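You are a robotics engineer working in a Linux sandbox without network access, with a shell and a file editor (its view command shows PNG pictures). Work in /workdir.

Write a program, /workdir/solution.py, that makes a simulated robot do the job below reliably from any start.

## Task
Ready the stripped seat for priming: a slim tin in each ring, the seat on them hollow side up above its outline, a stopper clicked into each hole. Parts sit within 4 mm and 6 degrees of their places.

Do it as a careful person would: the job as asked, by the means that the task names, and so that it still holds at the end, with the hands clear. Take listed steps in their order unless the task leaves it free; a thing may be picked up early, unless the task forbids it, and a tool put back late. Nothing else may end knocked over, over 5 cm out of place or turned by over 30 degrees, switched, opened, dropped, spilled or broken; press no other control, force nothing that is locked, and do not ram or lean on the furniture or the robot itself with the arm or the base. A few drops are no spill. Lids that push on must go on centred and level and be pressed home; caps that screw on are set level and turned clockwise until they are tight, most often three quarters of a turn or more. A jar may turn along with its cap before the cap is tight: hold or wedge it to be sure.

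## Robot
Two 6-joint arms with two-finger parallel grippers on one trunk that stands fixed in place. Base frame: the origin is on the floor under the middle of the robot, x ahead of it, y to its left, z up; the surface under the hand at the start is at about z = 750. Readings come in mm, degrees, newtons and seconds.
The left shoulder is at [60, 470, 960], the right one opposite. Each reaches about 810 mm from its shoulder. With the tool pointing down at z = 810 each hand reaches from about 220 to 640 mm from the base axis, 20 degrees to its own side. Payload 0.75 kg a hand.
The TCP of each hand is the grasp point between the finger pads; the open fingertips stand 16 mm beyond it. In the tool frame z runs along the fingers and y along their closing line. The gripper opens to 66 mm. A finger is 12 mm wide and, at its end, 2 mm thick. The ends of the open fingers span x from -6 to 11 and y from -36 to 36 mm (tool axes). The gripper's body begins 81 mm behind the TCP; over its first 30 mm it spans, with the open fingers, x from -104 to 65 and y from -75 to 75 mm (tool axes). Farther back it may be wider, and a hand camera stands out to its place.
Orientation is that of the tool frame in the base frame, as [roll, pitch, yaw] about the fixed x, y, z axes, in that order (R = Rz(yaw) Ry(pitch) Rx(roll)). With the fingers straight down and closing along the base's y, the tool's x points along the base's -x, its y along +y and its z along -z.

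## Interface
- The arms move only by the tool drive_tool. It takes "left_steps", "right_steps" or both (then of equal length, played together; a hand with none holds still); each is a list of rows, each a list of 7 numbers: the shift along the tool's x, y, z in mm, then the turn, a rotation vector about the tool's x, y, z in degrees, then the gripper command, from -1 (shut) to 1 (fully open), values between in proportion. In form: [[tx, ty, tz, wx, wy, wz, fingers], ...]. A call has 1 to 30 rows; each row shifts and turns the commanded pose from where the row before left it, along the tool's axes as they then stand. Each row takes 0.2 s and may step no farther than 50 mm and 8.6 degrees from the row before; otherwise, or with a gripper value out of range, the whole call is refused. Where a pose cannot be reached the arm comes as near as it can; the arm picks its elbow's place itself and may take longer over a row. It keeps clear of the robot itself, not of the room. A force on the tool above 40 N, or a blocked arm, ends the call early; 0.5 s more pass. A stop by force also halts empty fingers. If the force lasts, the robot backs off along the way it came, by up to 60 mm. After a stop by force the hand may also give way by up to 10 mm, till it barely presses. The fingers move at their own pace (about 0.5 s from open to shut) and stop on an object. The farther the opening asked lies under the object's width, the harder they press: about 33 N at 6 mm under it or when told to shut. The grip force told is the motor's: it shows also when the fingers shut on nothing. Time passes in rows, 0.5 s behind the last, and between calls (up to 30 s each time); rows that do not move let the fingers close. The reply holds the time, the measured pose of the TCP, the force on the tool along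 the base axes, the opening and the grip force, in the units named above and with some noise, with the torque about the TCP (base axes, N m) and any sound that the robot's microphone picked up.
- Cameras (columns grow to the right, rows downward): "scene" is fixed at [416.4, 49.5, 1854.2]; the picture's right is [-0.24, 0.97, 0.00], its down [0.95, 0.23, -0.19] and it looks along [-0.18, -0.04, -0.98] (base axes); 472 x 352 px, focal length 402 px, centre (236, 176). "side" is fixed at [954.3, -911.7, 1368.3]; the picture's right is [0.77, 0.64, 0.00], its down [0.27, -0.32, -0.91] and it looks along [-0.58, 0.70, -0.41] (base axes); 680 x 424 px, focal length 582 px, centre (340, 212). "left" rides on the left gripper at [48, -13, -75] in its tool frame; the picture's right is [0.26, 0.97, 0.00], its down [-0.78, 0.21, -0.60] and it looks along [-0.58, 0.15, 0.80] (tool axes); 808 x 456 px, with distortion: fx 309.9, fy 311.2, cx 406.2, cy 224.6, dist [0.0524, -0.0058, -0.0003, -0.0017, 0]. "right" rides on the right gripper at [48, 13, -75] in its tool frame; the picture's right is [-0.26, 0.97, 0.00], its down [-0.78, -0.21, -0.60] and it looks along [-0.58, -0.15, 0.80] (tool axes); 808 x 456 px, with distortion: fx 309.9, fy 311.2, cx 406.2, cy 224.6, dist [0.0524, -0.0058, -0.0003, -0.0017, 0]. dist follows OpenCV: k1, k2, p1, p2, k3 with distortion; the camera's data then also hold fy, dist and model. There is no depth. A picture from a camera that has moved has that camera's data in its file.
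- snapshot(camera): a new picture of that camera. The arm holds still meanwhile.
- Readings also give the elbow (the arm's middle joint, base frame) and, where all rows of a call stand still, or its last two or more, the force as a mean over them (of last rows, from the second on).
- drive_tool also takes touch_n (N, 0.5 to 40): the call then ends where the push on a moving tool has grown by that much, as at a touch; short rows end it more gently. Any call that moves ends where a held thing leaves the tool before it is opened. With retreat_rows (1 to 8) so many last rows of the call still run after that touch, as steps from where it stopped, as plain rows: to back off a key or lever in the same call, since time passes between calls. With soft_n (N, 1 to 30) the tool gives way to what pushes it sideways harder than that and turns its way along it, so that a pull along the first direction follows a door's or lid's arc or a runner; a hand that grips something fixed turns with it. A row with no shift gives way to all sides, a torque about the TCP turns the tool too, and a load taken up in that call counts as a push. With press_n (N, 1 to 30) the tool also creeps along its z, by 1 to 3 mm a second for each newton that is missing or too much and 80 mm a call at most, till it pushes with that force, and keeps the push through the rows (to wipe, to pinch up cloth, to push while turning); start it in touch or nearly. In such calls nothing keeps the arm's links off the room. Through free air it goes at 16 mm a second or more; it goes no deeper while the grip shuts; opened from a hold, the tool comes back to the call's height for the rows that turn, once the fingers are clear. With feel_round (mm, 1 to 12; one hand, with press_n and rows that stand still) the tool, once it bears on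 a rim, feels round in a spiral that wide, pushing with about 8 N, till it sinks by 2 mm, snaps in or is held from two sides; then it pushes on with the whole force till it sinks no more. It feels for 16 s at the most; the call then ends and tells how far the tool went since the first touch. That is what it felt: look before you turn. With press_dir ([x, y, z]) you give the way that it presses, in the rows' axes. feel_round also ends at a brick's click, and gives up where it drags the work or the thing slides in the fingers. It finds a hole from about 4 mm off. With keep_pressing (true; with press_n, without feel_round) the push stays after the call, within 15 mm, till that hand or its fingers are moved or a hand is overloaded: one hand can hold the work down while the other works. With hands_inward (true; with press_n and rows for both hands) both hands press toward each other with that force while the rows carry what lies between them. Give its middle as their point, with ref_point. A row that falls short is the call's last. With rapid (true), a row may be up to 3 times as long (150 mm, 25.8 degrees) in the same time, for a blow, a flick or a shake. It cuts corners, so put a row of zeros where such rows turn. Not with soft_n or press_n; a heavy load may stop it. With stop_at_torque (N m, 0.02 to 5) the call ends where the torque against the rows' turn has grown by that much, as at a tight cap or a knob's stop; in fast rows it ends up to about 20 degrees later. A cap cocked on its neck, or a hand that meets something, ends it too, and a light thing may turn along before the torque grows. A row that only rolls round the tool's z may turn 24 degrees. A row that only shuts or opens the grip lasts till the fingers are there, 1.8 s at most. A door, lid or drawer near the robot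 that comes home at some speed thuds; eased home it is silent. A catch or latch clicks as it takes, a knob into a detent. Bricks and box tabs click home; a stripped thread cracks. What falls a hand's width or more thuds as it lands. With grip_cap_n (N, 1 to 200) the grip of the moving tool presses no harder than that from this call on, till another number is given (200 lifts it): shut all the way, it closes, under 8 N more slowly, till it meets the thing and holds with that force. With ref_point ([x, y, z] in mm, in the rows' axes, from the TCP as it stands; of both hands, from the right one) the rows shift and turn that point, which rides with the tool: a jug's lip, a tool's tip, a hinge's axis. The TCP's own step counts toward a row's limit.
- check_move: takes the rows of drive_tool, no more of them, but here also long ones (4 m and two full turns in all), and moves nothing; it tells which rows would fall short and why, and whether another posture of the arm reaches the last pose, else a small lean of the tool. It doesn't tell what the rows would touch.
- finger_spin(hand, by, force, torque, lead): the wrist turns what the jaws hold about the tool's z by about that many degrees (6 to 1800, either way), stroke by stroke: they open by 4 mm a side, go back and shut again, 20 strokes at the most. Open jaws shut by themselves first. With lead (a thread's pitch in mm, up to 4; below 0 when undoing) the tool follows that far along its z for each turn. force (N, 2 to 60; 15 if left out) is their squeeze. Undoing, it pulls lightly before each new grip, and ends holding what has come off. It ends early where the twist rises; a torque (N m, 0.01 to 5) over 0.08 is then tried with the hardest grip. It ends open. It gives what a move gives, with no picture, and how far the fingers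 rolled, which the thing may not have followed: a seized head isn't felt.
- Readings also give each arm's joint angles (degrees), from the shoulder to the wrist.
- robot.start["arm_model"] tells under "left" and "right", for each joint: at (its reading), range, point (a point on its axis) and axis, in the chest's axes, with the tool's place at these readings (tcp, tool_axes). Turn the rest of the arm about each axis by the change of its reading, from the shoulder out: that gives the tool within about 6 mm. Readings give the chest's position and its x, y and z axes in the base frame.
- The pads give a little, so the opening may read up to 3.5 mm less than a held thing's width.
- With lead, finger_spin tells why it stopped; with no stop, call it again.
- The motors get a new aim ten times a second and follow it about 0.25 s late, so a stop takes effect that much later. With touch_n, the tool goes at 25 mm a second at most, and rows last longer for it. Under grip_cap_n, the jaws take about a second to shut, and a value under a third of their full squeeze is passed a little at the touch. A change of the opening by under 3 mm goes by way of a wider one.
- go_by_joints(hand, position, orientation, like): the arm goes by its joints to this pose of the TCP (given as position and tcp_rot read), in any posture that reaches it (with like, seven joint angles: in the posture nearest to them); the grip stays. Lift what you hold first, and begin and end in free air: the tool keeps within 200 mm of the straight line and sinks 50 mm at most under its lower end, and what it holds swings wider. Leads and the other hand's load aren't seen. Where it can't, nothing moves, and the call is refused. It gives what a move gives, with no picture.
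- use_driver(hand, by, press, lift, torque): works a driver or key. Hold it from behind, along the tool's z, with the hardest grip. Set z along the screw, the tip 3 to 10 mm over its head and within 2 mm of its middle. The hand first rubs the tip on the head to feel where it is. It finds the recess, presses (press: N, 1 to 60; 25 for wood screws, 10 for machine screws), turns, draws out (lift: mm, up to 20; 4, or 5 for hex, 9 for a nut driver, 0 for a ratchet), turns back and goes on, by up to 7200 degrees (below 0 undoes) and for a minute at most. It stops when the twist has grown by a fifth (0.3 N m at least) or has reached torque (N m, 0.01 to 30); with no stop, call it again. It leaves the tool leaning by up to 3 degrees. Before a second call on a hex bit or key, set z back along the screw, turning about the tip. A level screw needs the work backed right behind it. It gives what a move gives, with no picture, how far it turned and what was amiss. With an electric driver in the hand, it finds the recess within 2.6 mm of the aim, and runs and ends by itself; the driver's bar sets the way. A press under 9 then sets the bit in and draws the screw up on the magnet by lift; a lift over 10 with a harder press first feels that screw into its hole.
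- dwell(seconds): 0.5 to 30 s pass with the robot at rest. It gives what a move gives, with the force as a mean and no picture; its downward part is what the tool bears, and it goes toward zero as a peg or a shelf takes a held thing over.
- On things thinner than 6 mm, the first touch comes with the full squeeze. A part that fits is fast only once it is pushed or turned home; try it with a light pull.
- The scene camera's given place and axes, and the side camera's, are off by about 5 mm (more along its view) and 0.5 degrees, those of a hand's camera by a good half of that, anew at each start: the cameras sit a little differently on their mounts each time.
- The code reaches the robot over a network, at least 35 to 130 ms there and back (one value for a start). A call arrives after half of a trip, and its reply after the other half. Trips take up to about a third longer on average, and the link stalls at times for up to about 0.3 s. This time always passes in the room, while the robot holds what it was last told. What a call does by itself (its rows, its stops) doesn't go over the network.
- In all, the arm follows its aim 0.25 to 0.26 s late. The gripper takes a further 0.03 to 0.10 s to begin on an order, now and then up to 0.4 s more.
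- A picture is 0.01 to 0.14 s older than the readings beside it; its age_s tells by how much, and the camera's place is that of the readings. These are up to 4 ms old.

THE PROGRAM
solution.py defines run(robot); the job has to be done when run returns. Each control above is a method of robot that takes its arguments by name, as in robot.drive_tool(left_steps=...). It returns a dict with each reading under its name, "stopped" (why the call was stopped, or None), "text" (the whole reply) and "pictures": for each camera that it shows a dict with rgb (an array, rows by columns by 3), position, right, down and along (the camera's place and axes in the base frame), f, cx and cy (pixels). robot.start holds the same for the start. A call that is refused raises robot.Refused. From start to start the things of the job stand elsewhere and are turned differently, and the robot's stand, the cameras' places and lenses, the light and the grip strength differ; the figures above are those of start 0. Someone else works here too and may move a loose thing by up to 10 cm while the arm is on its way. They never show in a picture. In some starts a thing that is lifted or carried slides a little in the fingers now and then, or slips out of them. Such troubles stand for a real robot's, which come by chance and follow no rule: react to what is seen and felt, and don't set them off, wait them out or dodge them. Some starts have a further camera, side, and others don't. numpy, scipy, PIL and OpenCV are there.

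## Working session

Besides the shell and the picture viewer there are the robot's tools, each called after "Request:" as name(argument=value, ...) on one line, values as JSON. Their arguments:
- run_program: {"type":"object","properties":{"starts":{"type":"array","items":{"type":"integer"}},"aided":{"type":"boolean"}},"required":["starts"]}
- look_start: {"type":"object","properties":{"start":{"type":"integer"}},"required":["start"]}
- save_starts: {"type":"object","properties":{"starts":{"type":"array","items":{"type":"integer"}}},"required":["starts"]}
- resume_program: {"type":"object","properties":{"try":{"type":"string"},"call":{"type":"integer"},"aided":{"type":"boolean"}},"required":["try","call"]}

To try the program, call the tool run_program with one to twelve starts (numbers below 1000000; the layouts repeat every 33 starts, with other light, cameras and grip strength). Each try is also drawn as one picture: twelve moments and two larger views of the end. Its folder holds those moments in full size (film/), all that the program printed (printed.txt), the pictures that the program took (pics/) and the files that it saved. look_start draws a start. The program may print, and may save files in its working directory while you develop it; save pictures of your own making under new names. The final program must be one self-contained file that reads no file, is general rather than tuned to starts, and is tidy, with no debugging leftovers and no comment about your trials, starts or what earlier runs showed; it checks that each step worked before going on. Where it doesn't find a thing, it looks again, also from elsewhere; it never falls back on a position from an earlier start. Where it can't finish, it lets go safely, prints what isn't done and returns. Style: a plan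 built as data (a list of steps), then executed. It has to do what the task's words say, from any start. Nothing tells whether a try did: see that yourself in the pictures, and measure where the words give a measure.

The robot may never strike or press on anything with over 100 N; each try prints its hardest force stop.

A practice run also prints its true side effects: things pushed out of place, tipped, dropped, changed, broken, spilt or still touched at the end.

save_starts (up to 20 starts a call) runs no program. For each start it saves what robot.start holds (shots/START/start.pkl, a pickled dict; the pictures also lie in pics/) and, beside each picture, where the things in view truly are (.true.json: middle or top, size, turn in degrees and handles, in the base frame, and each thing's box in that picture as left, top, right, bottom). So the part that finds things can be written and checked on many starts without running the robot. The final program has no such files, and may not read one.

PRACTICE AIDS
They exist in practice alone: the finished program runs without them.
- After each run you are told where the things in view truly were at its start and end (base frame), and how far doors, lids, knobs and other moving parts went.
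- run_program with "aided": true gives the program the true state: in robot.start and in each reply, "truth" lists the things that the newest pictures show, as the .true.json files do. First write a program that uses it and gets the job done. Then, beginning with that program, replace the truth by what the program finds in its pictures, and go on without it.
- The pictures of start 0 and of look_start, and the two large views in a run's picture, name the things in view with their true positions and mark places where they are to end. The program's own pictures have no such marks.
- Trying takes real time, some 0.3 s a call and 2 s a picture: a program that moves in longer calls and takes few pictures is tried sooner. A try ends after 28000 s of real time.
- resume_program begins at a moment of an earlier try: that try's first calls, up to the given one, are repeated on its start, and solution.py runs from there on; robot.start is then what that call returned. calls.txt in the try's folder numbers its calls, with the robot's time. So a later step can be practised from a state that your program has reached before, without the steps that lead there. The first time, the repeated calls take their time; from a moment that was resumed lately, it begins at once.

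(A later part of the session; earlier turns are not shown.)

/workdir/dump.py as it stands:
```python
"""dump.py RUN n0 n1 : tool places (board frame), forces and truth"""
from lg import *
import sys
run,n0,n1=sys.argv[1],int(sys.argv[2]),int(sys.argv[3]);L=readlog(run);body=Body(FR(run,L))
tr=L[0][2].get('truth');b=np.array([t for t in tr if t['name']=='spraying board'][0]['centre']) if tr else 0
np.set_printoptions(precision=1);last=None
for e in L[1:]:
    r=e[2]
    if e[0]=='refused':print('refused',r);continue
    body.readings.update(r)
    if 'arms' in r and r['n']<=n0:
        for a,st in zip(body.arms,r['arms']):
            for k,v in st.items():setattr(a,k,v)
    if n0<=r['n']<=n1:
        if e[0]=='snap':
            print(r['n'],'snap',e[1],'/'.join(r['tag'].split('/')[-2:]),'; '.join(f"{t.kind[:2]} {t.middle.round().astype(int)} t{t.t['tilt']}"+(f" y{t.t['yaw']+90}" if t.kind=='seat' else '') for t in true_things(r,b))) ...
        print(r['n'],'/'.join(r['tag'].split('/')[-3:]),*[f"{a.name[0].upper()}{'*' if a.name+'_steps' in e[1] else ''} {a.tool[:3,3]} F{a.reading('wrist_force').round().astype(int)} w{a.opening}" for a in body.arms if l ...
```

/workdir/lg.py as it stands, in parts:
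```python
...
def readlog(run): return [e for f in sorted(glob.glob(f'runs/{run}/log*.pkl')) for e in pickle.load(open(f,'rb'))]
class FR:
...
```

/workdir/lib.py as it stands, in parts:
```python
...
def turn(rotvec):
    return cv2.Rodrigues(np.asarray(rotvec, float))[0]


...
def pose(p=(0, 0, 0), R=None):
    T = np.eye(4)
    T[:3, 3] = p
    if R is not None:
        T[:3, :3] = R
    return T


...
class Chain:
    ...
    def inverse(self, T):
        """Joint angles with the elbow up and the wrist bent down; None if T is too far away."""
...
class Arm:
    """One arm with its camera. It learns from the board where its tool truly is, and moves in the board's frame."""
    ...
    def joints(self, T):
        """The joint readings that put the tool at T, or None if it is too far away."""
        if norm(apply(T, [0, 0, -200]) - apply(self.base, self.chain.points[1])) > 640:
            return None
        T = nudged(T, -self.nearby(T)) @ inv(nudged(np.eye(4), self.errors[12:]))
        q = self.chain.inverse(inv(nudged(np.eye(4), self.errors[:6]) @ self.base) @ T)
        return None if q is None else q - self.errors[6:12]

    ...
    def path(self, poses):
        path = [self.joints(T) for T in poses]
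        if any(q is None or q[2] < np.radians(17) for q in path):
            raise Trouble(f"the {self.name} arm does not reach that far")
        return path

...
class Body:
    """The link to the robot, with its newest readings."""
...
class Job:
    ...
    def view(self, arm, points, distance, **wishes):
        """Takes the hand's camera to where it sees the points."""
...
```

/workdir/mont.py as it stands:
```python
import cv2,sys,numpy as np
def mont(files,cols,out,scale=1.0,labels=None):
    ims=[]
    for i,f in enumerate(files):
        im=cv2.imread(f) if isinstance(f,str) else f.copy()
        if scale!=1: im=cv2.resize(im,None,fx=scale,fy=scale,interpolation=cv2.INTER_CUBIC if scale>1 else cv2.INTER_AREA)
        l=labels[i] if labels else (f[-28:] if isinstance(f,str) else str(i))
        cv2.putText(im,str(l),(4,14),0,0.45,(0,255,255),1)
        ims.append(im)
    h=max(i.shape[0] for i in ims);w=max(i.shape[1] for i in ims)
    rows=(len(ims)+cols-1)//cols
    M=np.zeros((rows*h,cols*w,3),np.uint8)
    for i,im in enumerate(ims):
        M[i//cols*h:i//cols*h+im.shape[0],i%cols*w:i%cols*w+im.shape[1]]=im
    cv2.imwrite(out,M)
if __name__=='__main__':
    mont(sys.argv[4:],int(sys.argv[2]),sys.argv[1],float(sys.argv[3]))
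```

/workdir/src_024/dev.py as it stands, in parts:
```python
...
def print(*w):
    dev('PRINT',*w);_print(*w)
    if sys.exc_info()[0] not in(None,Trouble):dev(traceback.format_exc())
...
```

```bash
cd /workdir && cat > w4.py <<'EOF'
"""w4.py RUN hand n0 n1: commanded vs read joints (commanded pose integrated from the last go_by_joints)"""
from lg import *
import sys
run,h,n0,n1=sys.argv[1],sys.argv[2],int(sys.argv[3]),int(sys.argv[4]);L=readlog(run);body=Body(FR(run,L));a=body.arms[h=='right'];C=a.read
np.set_printoptions(precision=1,suppress=True)
for e in L[1:]:
    r=e[2]
    if e[0] in('refused','snap'):continue
    body.readings.update(r)
    if e[0]=='go_by_joints' and e[1]['hand']==h:C=pose(e[1]['position'],Rotation.from_euler('xyz',e[1]['orientation'],degrees=True).as_matrix())
    elif h+'_steps' in e[1]:
        for row in e[1][h+'_steps']:C=C@pose(row[:3],turn(np.radians(row[3:6])))
        if r.get('stopped'):C=a.read
    else:continue
    if n0<=r['n']<=n1:
        c=a.chain.inverse(C);t=r['text'];extra=[l for l in t.split('\n') if not re.match(r'(clock|left_|right_|chest)',l)]
        print(r['n'],r['tag'].split('/')[-1][:8],len(e[1].get(h+'_steps',[])),'q',np.degrees(a.q),'cmd-q',np.degrees(c-a.q) if c is not None else None,(C-a.read)[:3,3],' '.join(extra)[:100])
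EOF
python w4.py 024_start69 right 546 566; python w4.py 024_start77 right 386 405
```

```text
549 go 22 q [ 15.5   7.5 127.8  -0.6  42.8  -1.4] cmd-q [ 1.  -2.1 -1.  -1.7  5.4  2.6] [-7.1 -1.3 15.1] right joints allow a turn about the tool's z of: [170.0, -170.0]
550 open_to 2 q [ 15.6   7.7 128.1  -0.2  42.3  -1.7] cmd-q [ 0.9 -2.2 -1.3 -2.2  5.9  2.9] [-6.4 -2.4 16.8] right joints allow a turn about the tool's z of: [170.0, -170.0]
552 open_to 2 q [ 15.6   7.7 128.1  -0.2  42.4  -1.6] cmd-q [ 1.  -2.2 -1.3 -2.2  5.9  2.8] [-6.  -2.2 17.1] right joints allow a turn about the tool's z of: [170.0, -170.0]
553 go 1 q [ 17.9  11.6 130.   -0.8  36.2   2.6] cmd-q [ 0.9 -2.6 -0.3 -2.5  5.1  3.5] [-8.2 -3.8 14.5] right joints allow a turn about the tool's z of: [170.0, -180.0]
555 slide 1 q [ 18.1  12.2 130.5  -1.   33.9   3.1] cmd-q [ 0.8 -2.7 -0.3 -2.7  5.2  3.3] [-7.6 -4.2 15.1] right joints allow a turn about the tool's z of: [170.0, -180.0]
557 slide 1 q [ 18.2  14.9 130.5  -1.6  32.7   3.8] cmd-q [ 0.8 -3.  -0.3 -2.4  5.7  3. ] [-7.9 -4.  17. ] right joints allow a turn about the tool's z of: [170.0, -180.0]
558 settle 1 q [ 18.1  14.7 130.7  -1.8  32.7   3.8] cmd-q [ 0.9 -4.5 -0.4 -2.6  5.9  3.4] [-3.8 -2.7 25.3] right joints allow a turn about the tool's z of: [170.0, -180.0]
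559 settle 1 q [ 18.2  14.2 130.7  -2.1  33.3   4.2] cmd-q [ 0.8 -4.5 -1.  -2.5  5.8  3.3] [ 0.5 -1.6 27.2] right joints allow a turn about the tool's z of: [170.0, -180.0]
560 settle 1 q [ 18.2  13.6 130.7  -2.4  33.4   4.6] cmd-q [ 0.8 -4.3 -1.1 -2.5  6.1  3.3] [-0.3 -2.  26.8] right joints allow a turn about the tool's z of: [170.0, -180.0]
561 slide 2 q [ 18.   15.1 130.7  -2.3  32.    4.6] cmd-q [ 0.7 -2.8 -1.1 -2.6  6.1  3.5] [-3.4 -3.6 18.6] right joints allow a turn about the tool's z of: [170.0, -180.0]
562 slide 2 q [ 18.6  16.6 130.8  -3.   30.4   5.7] cmd-q [ 0.5 -3.  -0.2 -2.   6.   2.5] [-8.8 -5.2 16.6] right joints allow a turn about the tool's z of: [170.0, -180.0]
563 slide 2 q [ 18.3  18.  130.8  -1.9  29.1   4.6] cmd-q [ 0.4 -3.1 -0.  -2.3  5.8  2.7] [-8.6 -6.1 16.6] right joints allow a turn about the tool's z of: [170.0, -180.0]
389 go 20 q [17.3 30.8 86.9  4.1 59.5 -6.1] cmd-q [ 0.8 -0.5 -2.8 -2.4  5.   2.1] [-0.4 -0.6 17.1] right joints allow a turn about the tool's z of: [180.0, -170.0]
390 open_to 2 q [17.3 30.9 86.9  4.1 59.6 -6.1] cmd-q [ 0.8 -0.7 -2.8 -2.4  5.   2.1] [-0.4 -0.6 18.1] right joints allow a turn about the tool's z of: [180.0, -170.0]
392 open_to 2 q [17.4 31.  87.   4.  59.5 -6. ] cmd-q [ 0.7 -0.8 -2.9 -2.4  5.1  2.1] [ 0.5 -0.5 19.6] right joints allow a turn about the tool's z of: [180.0, -170.0]
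393 go 15 q [   1.6   26.7  119.9   82.5   36.2 -130. ] cmd-q [ 0.8 -3.6 -0.8 -8.9 -1.6 10.4] [ 1.5 -2.  18.6] right joints allow a turn about the tool's z of: [300.0, -40.0]
395 slide 1 q [   3.    26.8  119.3   86.4   34.7 -133. ] cmd-q [ 0.8 -3.5 -1.4 -9.8 -1.6 10.6] [ 4.  -0.8 20.8] right joints allow a turn about the tool's z of: [310.0, -40.0]
397 slide 1 q [   3.5   27.5  118.4   87.4   34.3 -133.9] cmd-q [ 0.9 -3.5 -1.1 -9.5 -2.  10.5] [ 2.8 -1.  19.5] right joints allow a turn about the tool's z of: [310.0, -40.0]
398 settle 1 q [   3.6   27.6  118.4   88.1   33.8 -134.2] cmd-q [  0.9  -3.9  -0.6 -10.3  -2.   11. ] [-1.  -1.3 19. ] right joints allow a turn about the tool's z of: [310.0, -40.0]
399 settle 1 q [   3.5   27.6  118.4   87.5   33.7 -134. ] cmd-q [  0.9  -4.3  -0.5 -10.1  -2.4  11.1] [ 0.5 -2.  21.7] right joints allow a turn about the tool's z of: [310.0, -40.0]
400 settle 1 q [   3.7   27.6  118.5   87.8   32.7 -134.1] cmd-q [  0.9  -4.7  -0.5 -10.6  -1.9  11.5] [ 0.6 -1.4 25.3] right joints allow a turn about the tool's z of: [310.0, -40.0]
401 slide 3 q [   4.9   29.1  117.3   89.    32.6 -134. ] cmd-q [  0.2  -2.6  -0.6 -10.9  -2.4  10.8] [-1.3 -7.5  9.1] right joints allow a turn about the tool's z of: [310.0, -40.0]
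402 slide 3 q [   5.6   30.1  116.5   90.6   32.5 -134.7] cmd-q [ -0.1  -2.7  -0.4 -11.5  -3.1  10.9] [ -1.5 -11.9   7.6] right joints allow a turn about the tool's z of: [310.0, -40.0]
403 slide 4 q [   5.9   31.1  115.8   91.8   31.8 -135.2] cmd-q [ -0.3  -2.5  -0.2 -11.5  -3.2  10.7] [ -2.1 -13.6   6.1] right joints allow a turn about the tool's z of: [310.0, -40.0]
```

```bash
cd /workdir && sed -i "s/(clock|left_|right_|chest)/(clock|left_|right_|chest|left joints|right joints)/" w4.py && python w4.py 024_start77 right 300 392 | cut -c1-150 | awk 'NR%2==1'
```

```text
300 go 23 q [-34.2 -10.7 103.8   0.4  87.1  -9.4] cmd-q [-0.  -1.5 -0.1 -0.   0.3  0.2] [-2.8  1.6  8.3] 
306 go 23 q [ 68.6   5.1  81.4 -15.5  75.9  45.2] cmd-q [ 0.3 -0.2 -0.6 -0.2 -0.5  0.1] [-0.3  3.7  6.2] 
309 rejoin 0 q [-34.3 -10.6 103.6   0.4  87.2  -9.3] cmd-q [ 0.1 -0.8 -0.3 -0.4 -0.2  0. ] [ 0.1 -0.9  5.4] 
322 go 28 q [  45.3   32.    67.4    2.2   78.8 -125.2] cmd-q [ 0.4 -0.1 -1.1  0.1  0.2 -0. ] [0.1 5.3 6.8] 
325 slide 6 q [  43.    28.1   80.2    2.    70.3 -127.8] cmd-q [ 0.  -0.1 -0.1  0.2 -0.3 -0.1] [0.8 1.8 1.7] 
327 slide 2 q [  42.6   29.5   81.2    2.3   67.6 -127.9] cmd-q [ 0.2 -0.3  0.1 -0.3 -0.1  0.3] [-0.4  0.9  1.9] 
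329 slide 2 q [  42.7   30.5   82.6    2.3   65.6 -128. ] cmd-q [ 0.2 -0.3 -0.2 -0.3 -0.1  0.3] [0.6 1.8 3.4] 
331 carry 10 q [  40.5   27.3   88.     2.4   63.5 -129.3] cmd-q [-0.4 -2.6 -0.1 -0.6 -0.  -0.2] [ 6.5 -1.1 21.5] 
333 carry 1 q [  40.1   27.3   87.7    2.1   63.9 -129.7] cmd-q [-0.2 -2.7 -0.6 -0.6  0.1  0.2] [ 7.5  1.5 24.8] 
335 relax 1 q [  40.4   27.2   88.2    1.9   63.3 -129. ] cmd-q [ 0.  -1.9 -0.4 -0.3  0.2  0. ] [ 3.8  2.4 17.8] 
338 leave_se 6 q [  40.6   22.9   83.     1.6   72.6 -128.8] cmd-q [ 0.  -2.2 -1.2  0.   0.7 -0.2] [ 2.9  2.9 24. ] 
342 open_to 2 q [ 68.2   2.9  83.8 -15.8  75.7  45.8] cmd-q [ 0.1 -2.1 -0.1 -0.1  0.2  0.2] [-2.  -4.8 16.5] 
345 rejoin 0 q [-34.3 -11.  103.6   0.1  87.1  -9.4] cmd-q [ 0.1 -0.4 -0.2 -0.1 -0.1  0.2] [ 0.5 -0.   3.2] 
353 open_to 2 q [22.7 21.5 99.   2.3 58.2 -4.7] cmd-q [ 0.2 -0.  -1.1 -0.   0.3  0.2] [4.8 3.5 5.5] 
356 slide 1 q [ 42.8  20.2 129.4 -79.   33.1 127.7] cmd-q [-0.2  0.  -0.4 -0.6 -0.1  0.7] [3.8 1.4 2. ] 
359 slide 2 q [ 41.3  23.1 128.7 -83.5  32.3 131.7] cmd-q [-0.1  0.  -0.4 -0.8  0.1  0.9] [3.8 2.1 2.4] 
361 slide 2 q [ 39.8  26.  127.5 -88.2  31.6 135.5] cmd-q [-0.2 -0.2 -0.5  0.2  0.1 -0.3] [3.7 1.2 3. ] 
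363 slide 5 q [ 40.   18.8 128.  -77.2  32.5 122.9] cmd-q [ 0.  -2.2 -0.1  0.7  0.2 -1.2] [ 3.5  3.  15. ] 
375 slide 4 q [ 40.7  50.4  50.1  41.8  54.3 -67.4] cmd-q [-0.1 -3.   0.6  0.3 -0.8 -0.1] [ 3.1  0.3 31.9] 
377 slide 2 q [ 40.9  50.6  52.   42.5  52.  -68.4] cmd-q [ 0.  -0.4  0.2  0.6 -0.2 -0.4] [-0.4  1.   4.4] 
379 slide 5 q [ 40.8  51.5  52.9  43.9  50.8 -70.6] cmd-q [-0.2 -0.3  0.3  0.3 -0.3 -0. ] [ 2.1 -1.2  3. ] 
381 open_to 2 q [ 40.7  51.5  53.4  44.7  50.2 -71.1] cmd-q [-0.2  0.3  0.1 -1.5  0.5  0.9] [ 0.8 -4.7 -6.6] right hand out of reach, approached as fa
383 release 5 q [ 37.4  43.   68.   55.2  46.5 -84.9] cmd-q [ 0.3 -1.8 -3.6 -5.1  2.7  6.2] [ 2.8  2.3 32.9] 
390 open_to 2 q [17.3 30.9 86.9  4.1 59.6 -6.1] cmd-q [ 0.8 -0.7 -2.8 -2.4  5.   2.1] [-0.4 -0.6 18.1] 
```

```bash
cd /workdir && cat > w5.py <<'EOF'
"""w5.py PREFIX: unusual remarks in replies"""
from lg import *
import sys,os
for run in sorted(os.path.basename(p) for p in glob.glob('runs/'+sys.argv[1]+'*')):
    for e in readlog(run)[1:]:
        r=e[2]
        if e[0] in('snap',):continue
        if e[0]=='refused':print(run,'REFUSED',r);continue
        x=[l for l in r['text'].split('\n') if not re.match(r'(clock|left_|right_|chest|left joints|right joints|stopped|heard|went by)',l) and l.strip()]
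        if x and not r.get('stopped') and e[0]!='go_by_joints':print(run[4:],r['n'],'/'.join(r['tag'].split('/')[-3:]),' '.join(x)[:int(sys.argv[2])],[k for k in r if k not in L0] if 0 else '')
EOF
python w5.py 024 330 | head -40
```

```text
start69 541 release/open_to/open_to right hand out of reach, approached as far as the arm can: row 1 (row 1: the arm can't take that pose from this posture; short by 0.0 mm and 3.0 degrees) 
start77 381 release/open_to/open_to right hand out of reach, approached as far as the arm can: row 1 (row 1: the arm can't take that pose from this posture; short by 0.0 mm and 3.0 degrees) 
```

```bash
cd /workdir && python w4.py 024_start77 right 378 385 | cut -c1-170; python w4.py 024_start69 right 538 546 | cut -c1-170; python w5.py 023 200 | cut -c1-220;  python w5.py 022 200 | cut -c1-220; python w5.py 020 200 | cut -c1-220
```

```text
378 slide 2 q [ 40.9  51.1  52.4  43.1  51.6 -69.4] cmd-q [-0.3 -0.5  0.2  0.5 -0.2 -0.3] [ 2.3 -1.   4.9] 
379 slide 5 q [ 40.8  51.5  52.9  43.9  50.8 -70.6] cmd-q [-0.2 -0.3  0.3  0.3 -0.3 -0. ] [ 2.1 -1.2  3. ] 
380 push_in 1 q [ 40.7  51.6  53.4  44.5  50.3 -70.8] cmd-q [-0.1  0.2  0.1 -1.2  0.4  0.7] [ 0.4 -4.1 -5.8] heard: snap
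381 open_to 2 q [ 40.7  51.5  53.4  44.7  50.2 -71.1] cmd-q [-0.2  0.3  0.1 -1.5  0.5  0.9] [ 0.8 -4.7 -6.6] right hand out of reach, approached as far as the arm can: ro
382 relax 1 q [ 40.5  51.2  56.5  48.7  47.5 -75.8] cmd-q [ 0.1 -0.5 -3.3 -4.1  2.7  4.9] [ 3.1  0.6 19. ] 
383 release 5 q [ 37.4  43.   68.   55.2  46.5 -84.9] cmd-q [ 0.3 -1.8 -3.6 -5.1  2.7  6.2] [ 2.8  2.3 32.9] 
538 slide 2 q [ 63.9  33.1  82.3 -22.4  31.4  35. ] cmd-q [ 0.1 -0.6  0.7 -0.9 -0.8  0.6] [-0.4 -0.2  3.1] 
539 slide 5 q [ 63.9  33.8  82.8 -23.7  30.2  35.9] cmd-q [ 0.  -0.5  0.7 -0.4 -0.6  0.6] [-0.9 -0.9  1.4] 
540 push_in 1 q [ 63.9  33.9  82.9 -24.   30.   36.5] cmd-q [-0.2  0.   0.9  0.8  0.3 -0. ] [-1.3 -6.  -7. ] heard: snap
541 open_to 2 q [ 63.9  33.8  82.9 -23.8  29.9  36.5] cmd-q [-0.2  0.   0.8  0.6  0.4 -0.1] [-1.3 -6.  -7. ] right hand out of reach, approached as far as the arm can: ro
542 relax 1 q [ 63.9  33.7  85.6 -27.5  25.9  39.9] cmd-q [-0.1 -0.9 -2.2  3.7  3.7 -3.4] [ 1.5  0.7 15.8] 
543 release 5 q [ 64.9  24.9  95.1 -32.5  23.1  45.9] cmd-q [ 0.2 -1.6 -2.9  5.5  4.6 -5.3] [-0.5  2.6 23.9] 
start91 396 let_go/stop_holding/relax stops so far: 1 
start91 397 let_go/stop_holding stops so far: 1 
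start91 398 let_go/park/go stops so far: 1 
start91 400 put/travel/go stops so far: 1 
start91 402 put/near/slide stops so far: 1 
start91 403 put/near/slide stops so far: 1 
start91 405 put/near/slide stops so far: 1 
start91 406 put/near/slide stops so far: 1 
start91 407 put_away/put/settle stops so far: 1 
start91 408 put_away/put/settle stops so far: 1 
start91 409 put_away/put/settle stops so far: 1 
start91 410 put_away/put/slide stops so far: 1 
start91 411 release/open_to/open_to stops so far: 1 
start91 412 put/release/relax stops so far: 1 
start91 413 put_away/put/release stops so far: 1 
start91 414 overview/park/go stops so far: 1 
start91 417 view/travel/go stops so far: 1 
start91 418 view/open_to/open_to stops so far: 1 
start91 420 view/park/go stops so far: 1 
start91 422 view/travel/go stops so far: 1 
start91 423 view/open_to/open_to stops so far: 1 
start91 425 view/travel/go stops so far: 1 
start91 427 view/travel/go stops so far: 1 
start91 429 view/park/go stops so far: 1 
start91 431 view/travel/go stops so far: 1 
start91 433 view/park/go stops so far: 1 
start91 435 view/travel/go stops so far: 1 
start91 437 view/travel/go stops so far: 1 
start91 439 take/open_to/open_to stops so far: 1 
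start91 440 take/travel/go stops so far: 1 
start91 442 click_a_stopper/take/slide stops so far: 1 
start91 444 click_a_stopper/take/slide stops so far: 1 
start91 445 take/near/slide stops so far: 1 
start91 446 take/near/slide stops so far: 1 
start91 447 take/near/slide stops so far: 1 
start91 448 take/open_to/open_to stops so far: 1 
start91 449 click_a_stopper/take/slide stops so far: 1 
start91 451 click_a_stopper/travel/go stops so far: 1 
start91 453 hold_seat_down/open_to/open_to stops so far: 1 
start91 454 hold_seat_down/travel/go stops so far: 1 
start91 456 hold_seat_down/near/slide stops so far: 1 
start91 457 hold_seat_down/near/slide stops so far: 1 
start91 458 hold_seat_down/near/slide stops so far: 1 
start91 459 click_a_stopper/hold_seat_down/slide stops so far: 1 
start91 461 push_in/near/slide stops so far: 1 
start91 462 push_in/near/slide stops so far: 1 
start91 463 push_in/near/slide stops so far: 1 
start91 464 push_in/near/slide stops so far: 1 
start91 465 click_a_stopper/push_in/settle stops so far: 1 
start91 466 click_a_stopper/push_in/slide stops so far: 1 
start91 467 click_a_stopper/push_in stops so far: 1 
start91 468 release/open_to/open_to stops so far: 1 
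start91 469 click_a_stopper/release/relax stops so far: 1 
start91 470 click_a_stopper/release stops so far: 1 
start91 471 click_a_stopper/stop_holding/relax stops so far: 1 
start91 472 click_a_stopper/stop_holding stops so far: 1 
start91 474 view/park/go stops so far: 1 
start91 475 view/park/go stops so far: 1 
start91 477 view/travel/go stops so far: 1 
start91 478 view/open_to/open_to stops so far: 1 
start91 480 take/open_to/open_to stops so far: 1 
start91 481 take/travel/go stops so far: 1 
start91 483 click_a_stopper/take/slide stops so far: 1 
start91 485 click_a_stopper/take/slide stops so far: 1 
start91 486 take/near/slide stops so far: 1 
start91 487 take/near/slide stops so far: 1 
start91 488 take/near/slide stops so far: 1 
start91 489 take/open_to/open_to stops so far: 1 
start91 490 click_a_stopper/take/slide stops so far: 1 
start91 492 click_a_stopper/travel/go stops so far: 1 
start91 494 hold_seat_down/open_to/open_to stops so far: 1 
start91 495 hold_seat_down/travel/go stops so far: 1 
start91 497 hold_seat_down/near/slide stops so far: 1 
start91 498 hold_seat_down/near/slide stops so far: 1 
start91 499 hold_seat_down/near/slide stops so far: 1 
start91 500 click_a_stopper/hold_seat_down/slide stops so far: 1 
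start91 502 push_in/near/slide stops so far: 1 
start91 503 push_in/near/slide stops so far: 1 
start91 504 push_in/near/slide stops so far: 1 
start91 505 push_in/near/slide stops so far: 1 
start91 506 click_a_stopper/push_in/slide stops so far: 1 
start91 507 release/open_to/open_to stops so far: 1 
start91 508 click_a_stopper/release/relax stops so far: 1 
start91 509 click_a_stopper/release stops so far: 1 
start91 510 click_a_stopper/stop_holding/relax stops so far: 1 
start91 511 click_a_stopper/stop_holding stops so far: 1 
start91 513 view/park/go stops so far: 1 
start91 515 view/travel/go stops so far: 1 
start91 516 view/open_to/open_to stops so far: 1 
start91 518 view/park/go stops so far: 1 
start91 520 view/travel/go stops so far: 1 
start91 521 view/open_to/open_to stops so far: 1 
start91 523 park/go stops so far: 1 
start95 157 let_go/lower_seat stops so far: 1, the hardest at 40 N 
start95 158 let_go/leave_seat/relax stops so far: 1, the hardest at 40 N 
start95 159 let_go/leave_seat/open_to stops so far: 1, the hardest at 40 N 
start95 160 let_go/leave_seat stops so far: 1, the hardest at 40 N 
start95 161 overview/park/go stops so far: 1, the hardest at 40 N 
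start95 164 view/travel/go stops so far: 1, the hardest at 40 N 
start95 166 view/travel/go stops so far: 1, the hardest at 40 N 
start95 168 view/travel/go stops so far: 1, the hardest at 40 N 
start95 170 view/travel/go stops so far: 1, the hardest at 40 N 
start95 172 view/travel/go stops so far: 1, the hardest at 40 N 
start95 174 view/park/go stops so far: 1, the hardest at 40 N 
start95 176 view/travel/go stops so far: 1, the hardest at 40 N 
start95 177 view/open_to/open_to stops so far: 1, the hardest at 40 N 
start95 179 drag_seat/open_to/open_to stops so far: 1, the hardest at 40 N 
start95 180 drag_seat/travel/go stops so far: 1, the hardest at 40 N 
start95 182 pinch/near/slide stops so far: 1, the hardest at 40 N 
start95 183 pinch/near/slide stops so far: 1, the hardest at 40 N 
start95 184 pinch/near/slide stops so far: 1, the hardest at 40 N 
start95 185 pinch/near/slide stops so far: 1, the hardest at 40 N 
start95 186 pinch/near/slide stops so far: 1, the hardest at 40 N 
start95 187 drag_seat/shut_on_rim/open_to stops so far: 1, the hardest at 40 N 
start95 188 slide_the_seat/drag_seat/slide stops so far: 1, the hardest at 40 N 
start95 189 drag_seat/leave_seat/relax stops so far: 1, the hardest at 40 N 
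start95 190 drag_seat/leave_seat/open_to stops so far: 1, the hardest at 40 N 
start95 191 slide_the_seat/drag_seat/leave_seat stops so far: 1, the hardest at 40 N 
start95 192 view/travel/go stops so far: 1, the hardest at 40 N 
start95 193 view/open_to/open_to stops so far: 1, the hardest at 40 N 
start95 195 view/park/go stops so far: 1, the hardest at 40 N 
start95 197 view/travel/go stops so far: 1, the hardest at 40 N 
start95 199 view/park/go stops so far: 1, the hardest at 40 N 
start95 201 view/travel/go stops so far: 1, the hardest at 40 N 
start95 203 grip_seat/open_to/open_to stops so far: 1, the hardest at 40 N 
start95 204 grip_seat/travel/go stops so far: 1, the hardest at 40 N 
start95 205 grip_seat/open_to/open_to stops so far: 1, the hardest at 40 N 
start95 206 grip_seat/travel/go stops so far: 1, the hardest at 40 N 
start95 208 pinch/near/slide stops so far: 1, the hardest at 40 N 
start95 209 pinch/near/slide stops so far: 1, the hardest at 40 N 
start95 210 pinch/near/slide stops so far: 1, the hardest at 40 N 
start95 211 pinch/near/slide stops so far: 1, the hardest at 40 N 
start95 212 pinch/near/slide stops so far: 1, the hardest at 40 N 
start95 214 pinch/near/slide stops so far: 1, the hardest at 40 N 
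start95 215 pinch/near/slide stops so far: 1, the hardest at 40 N 
start95 216 pinch/near/slide stops so far: 1, the hardest at 40 N 
start95 217 pinch/near/slide stops so far: 1, the hardest at 40 N 
start95 218 pinch/near/slide stops so far: 1, the hardest at 40 N 
start95 219 grip_seat/shut_on_rim/open_to stops so far: 1, the hardest at 40 N 
start95 220 lift_the_seat/carry stops so far: 1, the hardest at 40 N 
start95 223 lift_the_seat/carry stops so far: 1, the hardest at 40 N 
start95 224 lift_the_seat/carry stops so far: 1, the hardest at 40 N 
start95 225 let_go/stop_holding/relax stops so far: 1, the hardest at 40 N 
start95 226 let_go/stop_holding stops so far: 1, the hardest at 40 N 
start95 228 let_go/leave_seat/relax stops so far: 1, the hardest at 40 N 
start95 229 let_go/leave_seat/open_to stops so far: 1, the hardest at 40 N 
start95 230 let_go/leave_seat stops so far: 1, the hardest at 40 N 
start95 231 overview/park/go stops so far: 1, the hardest at 40 N 
start95 233 overview/park/go stops so far: 1, the hardest at 40 N 
start95 236 view/travel/go stops so far: 1, the hardest at 40 N 
start95 237 view/open_to/open_to stops so far: 1, the hardest at 40 N 
start95 239 view/park/go stops so far: 1, the hardest at 40 N 
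start95 241 view/travel/go stops so far: 1, the hardest at 40 N 
start95 242 view/open_to/open_to stops so far: 1, the hardest at 40 N 
start95 244 view/travel/go stops so far: 1, the hardest at 40 N 
start95 246 view/travel/go stops so far: 1, the hardest at 40 N 
start95 248 view/park/go stops so far: 1, the hardest at 40 N 
start95 250 view/travel/go stops so far: 1, the hardest at 40 N 
start95 252 view/park/go stops so far: 1, the hardest at 40 N 
start95 254 view/travel/go stops so far: 1, the hardest at 40 N 
start95 256 view/park/go stops so far: 1, the hardest at 40 N 
start95 258 view/travel/go stops so far: 1, the hardest at 40 N 
start95 260 view/park/go stops so far: 1, the hardest at 40 N 
start95 262 view/travel/go stops so far: 1, the hardest at 40 N 
start95 264 view/park/go stops so far: 1, the hardest at 40 N 
start95 266 view/travel/go stops so far: 1, the hardest at 40 N 
start95 268 grip_seat/open_to/open_to stops so far: 1, the hardest at 40 N 
start95 269 grip_seat/travel/go stops so far: 1, the hardest at 40 N 
start95 270 grip_seat/open_to/open_to stops so far: 1, the hardest at 40 N 
start95 271 grip_seat/travel/go stops so far: 1, the hardest at 40 N 
start95 273 pinch/near/slide stops so far: 1, the hardest at 40 N 
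start95 274 pinch/near/slide stops so far: 1, the hardest at 40 N 
start95 275 pinch/near/slide stops so far: 1, the hardest at 40 N 
start95 276 pinch/near/slide stops so far: 1, the hardest at 40 N 
start95 277 pinch/near/slide stops so far: 1, the hardest at 40 N 
start95 279 pinch/near/slide stops so far: 1, the hardest at 40 N 
start95 280 pinch/near/slide stops so far: 1, the hardest at 40 N 
start95 281 pinch/near/slide stops so far: 1, the hardest at 40 N 
start95 282 pinch/near/slide stops so far: 1, the hardest at 40 N 
start95 283 pinch/near/slide stops so far: 1, the hardest at 40 N 
start95 284 grip_seat/shut_on_rim/open_to stops so far: 1, the hardest at 40 N 
start95 285 trim_the_seat/carry stops so far: 1, the hardest at 40 N 
start95 286 trim_the_seat/centre_seat/carry stops so far: 1, the hardest at 40 N 
start95 287 trim_the_seat/centre_seat/carry stops so far: 1, the hardest at 40 N 
start95 288 trim_the_seat/leave_seat/relax stops so far: 1, the hardest at 40 N 
start95 289 trim_the_seat/leave_seat/open_to stops so far: 1, the hardest at 40 N 
start95 290 trim_the_seat/leave_seat stops so far: 1, the hardest at 40 N 
start95 291 trim_the_seat/leave_seat stops so far: 1, the hardest at 40 N 
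start95 292 view/park/go stops so far: 1, the hardest at 40 N 
start95 294 view/travel/go stops so far: 1, the hardest at 40 N 
start95 295 view/open_to/open_to stops so far: 1, the hardest at 40 N 
start95 297 view/park/go stops so far: 1, the hardest at 40 N 
start95 299 view/travel/go stops so far: 1, the hardest at 40 N 
start95 300 view/open_to/open_to stops so far: 1, the hardest at 40 N 
start95 302 view/park/go stops so far: 1, the hardest at 40 N 
start95 304 view/travel/go stops so far: 1, the hardest at 40 N 
start95 306 take/open_to/open_to stops so far: 1, the hardest at 40 N 
start95 307 take/travel/go stops so far: 1, the hardest at 40 N 
start95 309 click_a_stopper/take/slide stops so far: 1, the hardest at 40 N 
start95 311 click_a_stopper/take/slide stops so far: 1, the hardest at 40 N 
start95 312 take/near/slide stops so far: 1, the hardest at 40 N 
start95 313 take/near/slide stops so far: 1, the hardest at 40 N 
start95 314 take/near/slide stops so far: 1, the hardest at 40 N 
start95 315 take/open_to/open_to stops so far: 1, the hardest at 40 N 
start95 316 click_a_stopper/take/slide stops so far: 1, the hardest at 40 N 
start95 318 click_a_stopper/travel/go stops so far: 1, the hardest at 40 N 
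start95 320 hold_seat_down/open_to/open_to stops so far: 1, the hardest at 40 N 
start95 321 hold_seat_down/travel/go stops so far: 1, the hardest at 40 N 
start95 322 hold_seat_down/travel/go stops so far: 1, the hardest at 40 N 
start95 324 hold_seat_down/near/slide stops so far: 1, the hardest at 40 N 
start95 325 hold_seat_down/near/slide stops so far: 1, the hardest at 40 N 
start95 326 hold_seat_down/near/slide stops so far: 1, the hardest at 40 N 
start95 327 click_a_stopper/hold_seat_down/slide stops so far: 1, the hardest at 40 N 
start95 329 push_in/near/slide stops so far: 1, the hardest at 40 N 
start95 330 push_in/near/slide stops so far: 1, the hardest at 40 N 
start95 331 push_in/near/slide stops so far: 1, the hardest at 40 N 
start95 332 push_in/near/slide stops so far: 1, the hardest at 40 N 
start95 333 click_a_stopper/push_in/slide stops so far: 1, the hardest at 40 N 
start95 334 release/open_to/open_to stops so far: 1, the hardest at 40 N 
start95 335 click_a_stopper/release/relax stops so far: 1, the hardest at 40 N 
< truncated lines 233-264 >
...5 376 click_a_stopper/release stops so far: 1, the hardest at 40 N 
start95 377 click_a_stopper/stop_holding/relax stops so far: 1, the hardest at 40 N 
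start95 378 click_a_stopper/stop_holding stops so far: 1, the hardest at 40 N 
start95 380 view/park/go stops so far: 1, the hardest at 40 N 
start95 382 view/travel/go stops so far: 1, the hardest at 40 N 
start95 383 view/open_to/open_to stops so far: 1, the hardest at 40 N 
start95 385 take/open_to/open_to stops so far: 1, the hardest at 40 N 
start95 386 take/travel/go stops so far: 1, the hardest at 40 N 
start95 388 click_a_stopper/take/slide stops so far: 1, the hardest at 40 N 
start95 390 click_a_stopper/take/slide stops so far: 1, the hardest at 40 N 
start95 391 take/near/slide stops so far: 1, the hardest at 40 N 
start95 392 take/near/slide stops so far: 1, the hardest at 40 N 
start95 393 take/near/slide stops so far: 1, the hardest at 40 N 
start95 394 take/open_to/open_to stops so far: 1, the hardest at 40 N 
start95 395 click_a_stopper/take/slide stops so far: 1, the hardest at 40 N 
start95 397 click_a_stopper/travel/go stops so far: 1, the hardest at 40 N 
start95 399 hold_seat_down/open_to/open_to stops so far: 1, the hardest at 40 N 
start95 400 hold_seat_down/travel/go stops so far: 1, the hardest at 40 N 
start95 402 hold_seat_down/near/slide stops so far: 1, the hardest at 40 N 
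start95 403 hold_seat_down/near/slide stops so far: 1, the hardest at 40 N 
start95 404 hold_seat_down/near/slide stops so far: 1, the hardest at 40 N 
start95 405 click_a_stopper/hold_seat_down/slide stops so far: 1, the hardest at 40 N 
start95 407 push_in/near/slide stops so far: 1, the hardest at 40 N 
start95 408 push_in/near/slide stops so far: 1, the hardest at 40 N 
start95 409 push_in/near/slide stops so far: 1, the hardest at 40 N 
start95 410 push_in/near/slide stops so far: 1, the hardest at 40 N 
start95 411 click_a_stopper/push_in/slide stops so far: 1, the hardest at 40 N 
start95 412 release/open_to/open_to stops so far: 1, the hardest at 40 N 
start95 413 click_a_stopper/release/relax stops so far: 1, the hardest at 40 N 
start95 414 click_a_stopper/release stops so far: 1, the hardest at 40 N 
start95 415 click_a_stopper/stop_holding/relax stops so far: 1, the hardest at 40 N 
start95 416 click_a_stopper/stop_holding stops so far: 1, the hardest at 40 N 
start95 418 view/park/go stops so far: 1, the hardest at 40 N 
start95 420 view/travel/go stops so far: 1, the hardest at 40 N 
start95 421 view/open_to/open_to stops so far: 1, the hardest at 40 N 
start95 423 view/park/go stops so far: 1, the hardest at 40 N 
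start95 425 view/travel/go stops so far: 1, the hardest at 40 N 
start95 426 view/open_to/open_to stops so far: 1, the hardest at 40 N 
start95 428 park/go stops so far: 1, the hardest at 40 N 
start44 285 release/open_to/open_to right hand out of reach, approached as far as the arm can: row 1 (row 1: the arm can't take that pose from this posture; short by 0.0 mm and 3.0 degrees) 
start39 414 click_a_stopper/take/slide stops so far: 1, the hardest at 40 N 
start39 416 click_a_stopper/travel/go stops so far: 1, the hardest at 40 N 
start39 418 hold_seat_down/open_to/open_to stops so far: 1, the hardest at 40 N 
start39 419 hold_seat_down/travel/go stops so far: 1, the hardest at 40 N 
start39 420 hold_seat_down/travel/go stops so far: 1, the hardest at 40 N 
start39 422 click_a_stopper/hold_seat_down/slide stops so far: 1, the hardest at 40 N 
start39 423 click_a_stopper/hold_seat_down/settle stops so far: 1, the hardest at 40 N 
start39 424 click_a_stopper/hold_seat_down/slide stops so far: 1, the hardest at 40 N 
start39 426 click_a_stopper/push_in/slide stops so far: 1, the hardest at 40 N 
start39 427 click_a_stopper/push_in/settle stops so far: 1, the hardest at 40 N 
start39 428 click_a_stopper/push_in/settle stops so far: 1, the hardest at 40 N 
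start39 429 click_a_stopper/push_in/settle stops so far: 1, the hardest at 40 N 
start39 430 click_a_stopper/push_in/settle stops so far: 1, the hardest at 40 N 
start39 431 click_a_stopper/push_in/settle stops so far: 1, the hardest at 40 N 
start39 432 click_a_stopper/push_in/settle stops so far: 1, the hardest at 40 N 
start39 433 click_a_stopper/push_in/settle stops so far: 1, the hardest at 40 N 
start39 434 click_a_stopper/push_in/settle stops so far: 1, the hardest at 40 N 
start39 435 click_a_stopper/push_in/slide stops so far: 1, the hardest at 40 N 
start39 436 click_a_stopper/push_in stops so far: 1, the hardest at 40 N 
start39 437 click_a_stopper/push_in/relax stops so far: 1, the hardest at 40 N 
start39 438 click_a_stopper/push_in/slide stops so far: 1, the hardest at 40 N 
start39 440 click_a_stopper/push_in/slide stops so far: 1, the hardest at 40 N 
start39 441 click_a_stopper/push_in/settle stops so far: 1, the hardest at 40 N 
start39 442 click_a_stopper/push_in/settle stops so far: 1, the hardest at 40 N 
start39 443 click_a_stopper/push_in/settle stops so far: 1, the hardest at 40 N 
start39 444 click_a_stopper/push_in/settle stops so far: 1, the hardest at 40 N 
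start39 445 click_a_stopper/push_in/settle stops so far: 1, the hardest at 40 N 
start39 446 click_a_stopper/push_in/settle stops so far: 1, the hardest at 40 N 
start39 447 click_a_stopper/push_in/settle stops so far: 1, the hardest at 40 N 
start39 448 click_a_stopper/push_in/settle stops so far: 1, the hardest at 40 N 
start39 449 click_a_stopper/push_in/slide stops so far: 1, the hardest at 40 N 
start39 450 click_a_stopper/push_in stops so far: 1, the hardest at 40 N 
start39 451 click_a_stopper/push_in/relax stops so far: 1, the hardest at 40 N 
start39 452 click_a_stopper/push_in/slide stops so far: 1, the hardest at 40 N 
start39 454 click_a_stopper/push_in/slide stops so far: 1, the hardest at 40 N 
start39 455 click_a_stopper/push_in/settle stops so far: 1, the hardest at 40 N 
start39 456 click_a_stopper/push_in/slide stops so far: 1, the hardest at 40 N 
start39 457 click_a_stopper/push_in stops so far: 1, the hardest at 40 N 
start39 458 click_a_stopper/release/relax stops so far: 1, the hardest at 40 N 
start39 459 release/open_to/open_to stops so far: 1, the hardest at 40 N 
start39 460 click_a_stopper/release stops so far: 1, the hardest at 40 N 
start39 461 click_a_stopper/stop_holding/relax stops so far: 1, the hardest at 40 N 
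start39 462 click_a_stopper/stop_holding stops so far: 1, the hardest at 40 N 
start39 464 view/park/go stops so far: 1, the hardest at 40 N 
start39 465 view/park/go stops so far: 1, the hardest at 40 N 
start39 467 view/travel/go stops so far: 1, the hardest at 40 N 
start39 468 view/open_to/open_to stops so far: 1, the hardest at 40 N 
start39 470 take/open_to/open_to stops so far: 1, the hardest at 40 N 
start39 471 take/travel/go stops so far: 1, the hardest at 40 N 
start39 473 click_a_stopper/take/slide stops so far: 1, the hardest at 40 N 
start39 475 click_a_stopper/take/slide stops so far: 1, the hardest at 40 N 
start39 476 click_a_stopper/take/settle stops so far: 1, the hardest at 40 N 
start39 477 click_a_stopper/take/slide stops so far: 1, the hardest at 40 N 
start39 478 take/open_to/open_to stops so far: 1, the hardest at 40 N 
start39 479 click_a_stopper/take/slide stops so far: 1, the hardest at 40 N 
start39 481 click_a_stopper/travel/go stops so far: 1, the hardest at 40 N 
start39 483 hold_seat_down/open_to/open_to stops so far: 1, the hardest at 40 N 
start39 484 hold_seat_down/travel/go stops so far: 1, the hardest at 40 N 
start39 486 click_a_stopper/hold_seat_down/slide stops so far: 1, the hardest at 40 N 
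start39 487 click_a_stopper/hold_seat_down/settle stops so far: 1, the hardest at 40 N 
start39 488 click_a_stopper/hold_seat_down/settle stops so far: 1, the hardest at 40 N 
start39 489 click_a_stopper/hold_seat_down/settle stops so far: 1, the hardest at 40 N 
start39 490 click_a_stopper/hold_seat_down/slide stops so far: 1, the hardest at 40 N 
start39 492 click_a_stopper/push_in/slide stops so far: 1, the hardest at 40 N 
start39 493 click_a_stopper/push_in/settle stops so far: 1, the hardest at 40 N 
start39 494 click_a_stopper/push_in/settle stops so far: 1, the hardest at 40 N 
start39 495 click_a_stopper/push_in/settle stops so far: 1, the hardest at 40 N 
start39 496 click_a_stopper/push_in/settle stops so far: 1, the hardest at 40 N 
start39 497 click_a_stopper/push_in/settle stops so far: 1, the hardest at 40 N 
start39 498 click_a_stopper/push_in/settle stops so far: 1, the hardest at 40 N 
start39 499 click_a_stopper/push_in/settle stops so far: 1, the hardest at 40 N 
start39 500 click_a_stopper/push_in/settle stops so far: 1, the hardest at 40 N 
start39 501 click_a_stopper/push_in/slide stops so far: 1, the hardest at 40 N 
start39 502 click_a_stopper/push_in stops so far: 1, the hardest at 40 N 
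start39 503 click_a_stopper/release/relax stops so far: 1, the hardest at 40 N 
start39 504 release/open_to/open_to stops so far: 1, the hardest at 40 N 
start39 505 click_a_stopper/release stops so far: 1, the hardest at 40 N 
start39 506 click_a_stopper/stop_holding/relax stops so far: 1, the hardest at 40 N 
start39 507 click_a_stopper/stop_holding stops so far: 1, the hardest at 40 N 
start39 509 view/park/go stops so far: 1, the hardest at 40 N 
start39 511 view/travel/go stops so far: 1, the hardest at 40 N 
start39 512 view/open_to/open_to stops so far: 1, the hardest at 40 N 
start39 514 take/open_to/open_to stops so far: 1, the hardest at 40 N 
start39 515 take/travel/go stops so far: 1, the hardest at 40 N 
start39 517 click_a_stopper/take/slide stops so far: 1, the hardest at 40 N 
start39 519 click_a_stopper/take/slide stops so far: 1, the hardest at 40 N 
start39 520 click_a_stopper/take/settle stops so far: 1, the hardest at 40 N 
start39 521 click_a_stopper/take/slide stops so far: 1, the hardest at 40 N 
start39 522 click_a_stopper/take/settle stops so far: 1, the hardest at 40 N 
start39 523 take/open_to/open_to stops so far: 1, the hardest at 40 N 
start39 524 click_a_stopper/take/slide stops so far: 1, the hardest at 40 N 
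start39 526 click_a_stopper/travel/go stops so far: 1, the hardest at 40 N 
start39 528 hold_seat_down/open_to/open_to stops so far: 1, the hardest at 40 N 
start39 529 hold_seat_down/travel/go stops so far: 1, the hardest at 40 N 
start39 531 click_a_stopper/hold_seat_down/slide stops so far: 1, the hardest at 40 N 
start39 532 click_a_stopper/hold_seat_down/settle stops so far: 1, the hardest at 40 N 
start39 533 click_a_stopper/hold_seat_down/slide stops so far: 1, the hardest at 40 N 
start39 535 click_a_stopper/push_in/slide stops so far: 1, the hardest at 40 N 
start39 536 click_a_stopper/push_in/settle stops so far: 1, the hardest at 40 N 
start39 537 click_a_stopper/push_in/settle stops so far: 1, the hardest at 40 N 
start39 538 click_a_stopper/push_in/settle stops so far: 1, the hardest at 40 N 
start39 539 click_a_stopper/push_in/settle stops so far: 1, the hardest at 40 N 
start39 540 click_a_stopper/push_in/settle stops so far: 1, the hardest at 40 N 
start39 541 click_a_stopper/push_in/slide stops so far: 1, the hardest at 40 N 
start39 542 click_a_stopper/release/relax stops so far: 1, the hardest at 40 N 
start39 543 release/open_to/open_to stops so far: 1, the hardest at 40 N 
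start39 544 click_a_stopper/release stops so far: 1, the hardest at 40 N 
start39 545 click_a_stopper/stop_holding/relax stops so far: 1, the hardest at 40 N 
start39 546 click_a_stopper/stop_holding stops so far: 1, the hardest at 40 N 
start39 548 view/park/go stops so far: 1, the hardest at 40 N 
start39 550 view/travel/go stops so far: 1, the hardest at 40 N 
start39 551 view/open_to/open_to stops so far: 1, the hardest at 40 N 
start39 553 view/park/go stops so far: 1, the hardest at 40 N 
start39 555 view/travel/go stops so far: 1, the hardest at 40 N 
start39 556 view/travel/go stops so far: 1, the hardest at 40 N 
start39 557 view/open_to/open_to stops so far: 1, the hardest at 40 N 
start39 559 view/park/go stops so far: 1, the hardest at 40 N 
start39 560 view/park/go stops so far: 1, the hardest at 40 N 
start39 562 view/travel/go stops so far: 1, the hardest at 40 N 
start39 564 view/park/go stops so far: 1, the hardest at 40 N 
start39 566 view/travel/go stops so far: 1, the hardest at 40 N 
start39 567 view/travel/go stops so far: 1, the hardest at 40 N 
start39 569 grip_seat/open_to/open_to stops so far: 1, the hardest at 40 N 
start39 570 grip_seat/travel/go stops so far: 1, the hardest at 40 N 
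start39 571 grip_seat/open_to/open_to stops so far: 1, the hardest at 40 N 
start39 572 grip_seat/travel/go stops so far: 1, the hardest at 40 N 
start39 574 grip_seat/pinch/slide stops so far: 1, the hardest at 40 N 
start39 575 grip_seat/pinch/settle stops so far: 1, the hardest at 40 N 
start39 576 grip_seat/pinch/settle stops so far: 1, the hardest at 40 N 
start39 577 grip_seat/pinch/settle stops so far: 1, the hardest at 40 N 
start39 578 grip_seat/pinch/slide stops so far: 1, the hardest at 40 N 
start39 579 grip_seat/pinch/settle stops so far: 1, the hardest at 40 N 
start39 580 grip_seat/pinch/settle stops so far: 1, the hardest at 40 N 
start39 581 grip_seat/pinch/settle stops so far: 1, the hardest at 40 N 
start39 582 grip_seat/pinch/settle stops so far: 1, the hardest at 40 N 
start39 584 grip_seat/pinch/slide stops so far: 1, the hardest at 40 N 
start39 585 grip_seat/pinch/settle stops so far: 1, the hardest at 40 N 
start39 586 grip_seat/pinch/settle stops so far: 1, the hardest at 40 N 
start39 587 grip_seat/pinch/slide stops so far: 1, the hardest at 40 N 
start39 588 grip_seat/pinch/settle stops so far: 1, the hardest at 40 N 
start39 589 grip_seat/pinch/settle stops so far: 1, the hardest at 40 N 
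start39 590 grip_seat/pinch/settle stops so far: 1, the hardest at 40 N 
start39 591 grip_seat/shut_on_rim/open_to stops so far: 1, the hardest at 40 N 
start39 592 trim_the_seat/carry stops so far: 1, the hardest at 40 N 
start39 593 trim_the_seat/centre_seat/carry stops so far: 1, the hardest at 40 N 
start39 594 trim_the_seat/leave_seat/relax stops so far: 1, the hardest at 40 N 
start39 595 trim_the_seat/leave_seat/open_to stops so far: 1, the hardest at 40 N 
start39 596 trim_the_seat/leave_seat stops so far: 1, the hardest at 40 N 
start39 597 trim_the_seat/leave_seat stops so far: 1, the hardest at 40 N 
start39 598 view/park/go stops so far: 1, the hardest at 40 N 
start39 600 view/travel/go stops so far: 1, the hardest at 40 N 
start39 601 view/open_to/open_to stops so far: 1, the hardest at 40 N 
start39 603 view/park/go stops so far: 1, the hardest at 40 N 
start39 605 view/travel/go stops so far: 1, the hardest at 40 N 
start39 606 view/travel/go stops so far: 1, the hardest at 40 N 
start39 607 view/open_to/open_to stops so far: 1, the hardest at 40 N 
start39 609 park/go stops so far: 1, the hardest at 40 N 
start39 610 park/go stops so far: 1, the hardest at 40 N 
```

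```bash
cd /workdir
python dump.py 024_start69 73 84 r 2>&1 | cut -c1-200 | sed -E 's/; st .*//'; python dump.py 024_start69 159 165 r 2>&1 | cut -c1-200| sed -E 's/; st .*//'; grep -h "check_hold.*tin" runs/024_start69/notes.txt | cut -c1-150 | head -14
```

```text
73 take/near/slide R* [  40.7 -209.3   81.6] F[-5 -5  1] w65.8  
74 take/near/slide R* [  45.  -204.5   69.5] F[-5 -5  1] w65.8  
75 take/open_to/open_to R* [  45.9 -203.6   69.6] F[-7 -6  1] w55.3  
76 move/take/slide R* [  45.1 -205.9  108.3] F[-1 -1 -5] w57.3  
77 snap right move/take se [  0 258   8] t0 y0.0; ti [  44 -206   48] t5; ti [  -6 -399   46] t0
78 put/travel/go R* [  46.2 -205.   114.1] F[2 1 2] w0.1 stopped in row 1 (right hand): the held thing left the tool; the commanded pose is now the measured one 
79 release/open_to/open_to R* [  46.4 -204.9  114.1] F[2 2 2] w65.8  
80 let_go/release/relax R* [  46.6 -205.1  113.9] F[-1 -1  0] w65.8  
81 let_go/release R* [  23.7 -226.6  188.7] F[ 7  5 -1] w65.8  
82 overview/park/go R* [-110.9 -706.4  284.9] F[ 7 -4  2] w65.8  
83 overview/park/rejoin R [-109.9 -706.2  287. ] F[-4  3 -3] w65.8  
84 snap scene find_the_parts/overview se [  0 258   8] t0 y0.0; ti [  44 -207   46] t0; ti [  -6 -399   46] t0
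159 take/near/slide R* [  -4.1 -396.6   69.7] F[2 1 2] w66.0  
160 take/open_to/open_to R* [  -4.2 -396.7   69.3] F[-3  0  5] w54.8  
161 move/take/slide R* [  -2.9 -397.4  112. ] F[-2 -1 -3] w0.0  
162 snap right move/take se [  0 258   8] t0 y0.0; ti [  1 -26  46] t0; ti [  -5 -400   46] t0
163 release/open_to/open_to R* [  -2.5 -397.3  112.5] F[ 0  0 -4] w65.8  
164 let_go/release/relax R* [  -2.1 -397.1  112.7] F[-3 -2 -3] w65.8  
165 let_go/release R* [  -4.1 -398.2  187.3] F[ 0  0 -5] w65.8  
[135] check_hold right [10.2  0.1 23.4] axis [-40.    0.1 -91.6] w 54.60 0.75 tin [  41.9 -208.7   78.7] tilt 0  | err [-0.1 -0.7 -1.3] tilt 1
[137] check_hold right [10.2  0.1 23.5] axis [-40.2   0.2 -91.6] w 54.60 0.66 tin [ -2.7 -26.9  86.1] tilt 0  | err [ 0.3 -0.9 -0.9] tilt 1
[140] check_hold right [10.2  0.1 23.5] axis [-40.2   0.3 -91.6] w 54.60 0.69 tin [  0.7 -27.4  69.1] tilt 0  | err [-0.3 -0.4 -0.9] tilt 1
[196] check_hold right [ 5.   0.3 45.6] axis [   0.4   -0.4 -100. ] w 54.90 0.87 tin [  -7.4 -400.4   64.3] tilt 0  | err [ 0.6  0.6 -0.7] tilt 0
[198] check_hold right [ 5.1  0.3 45.6] axis [   0.1   -0.5 -100. ] w 54.90 0.72 tin [  -0.6 -163.9   84.6] tilt 0  | err [0.4 0.1 0.6] tilt 1
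[201] check_hold right [ 5.3  0.3 45.6] axis [  -0.3   -0.4 -100. ] w 54.90 0.84 tin [   0.7 -162.7   70.4] tilt 0  | err [ 0.7 -0.7 -0.6] tilt 0
```

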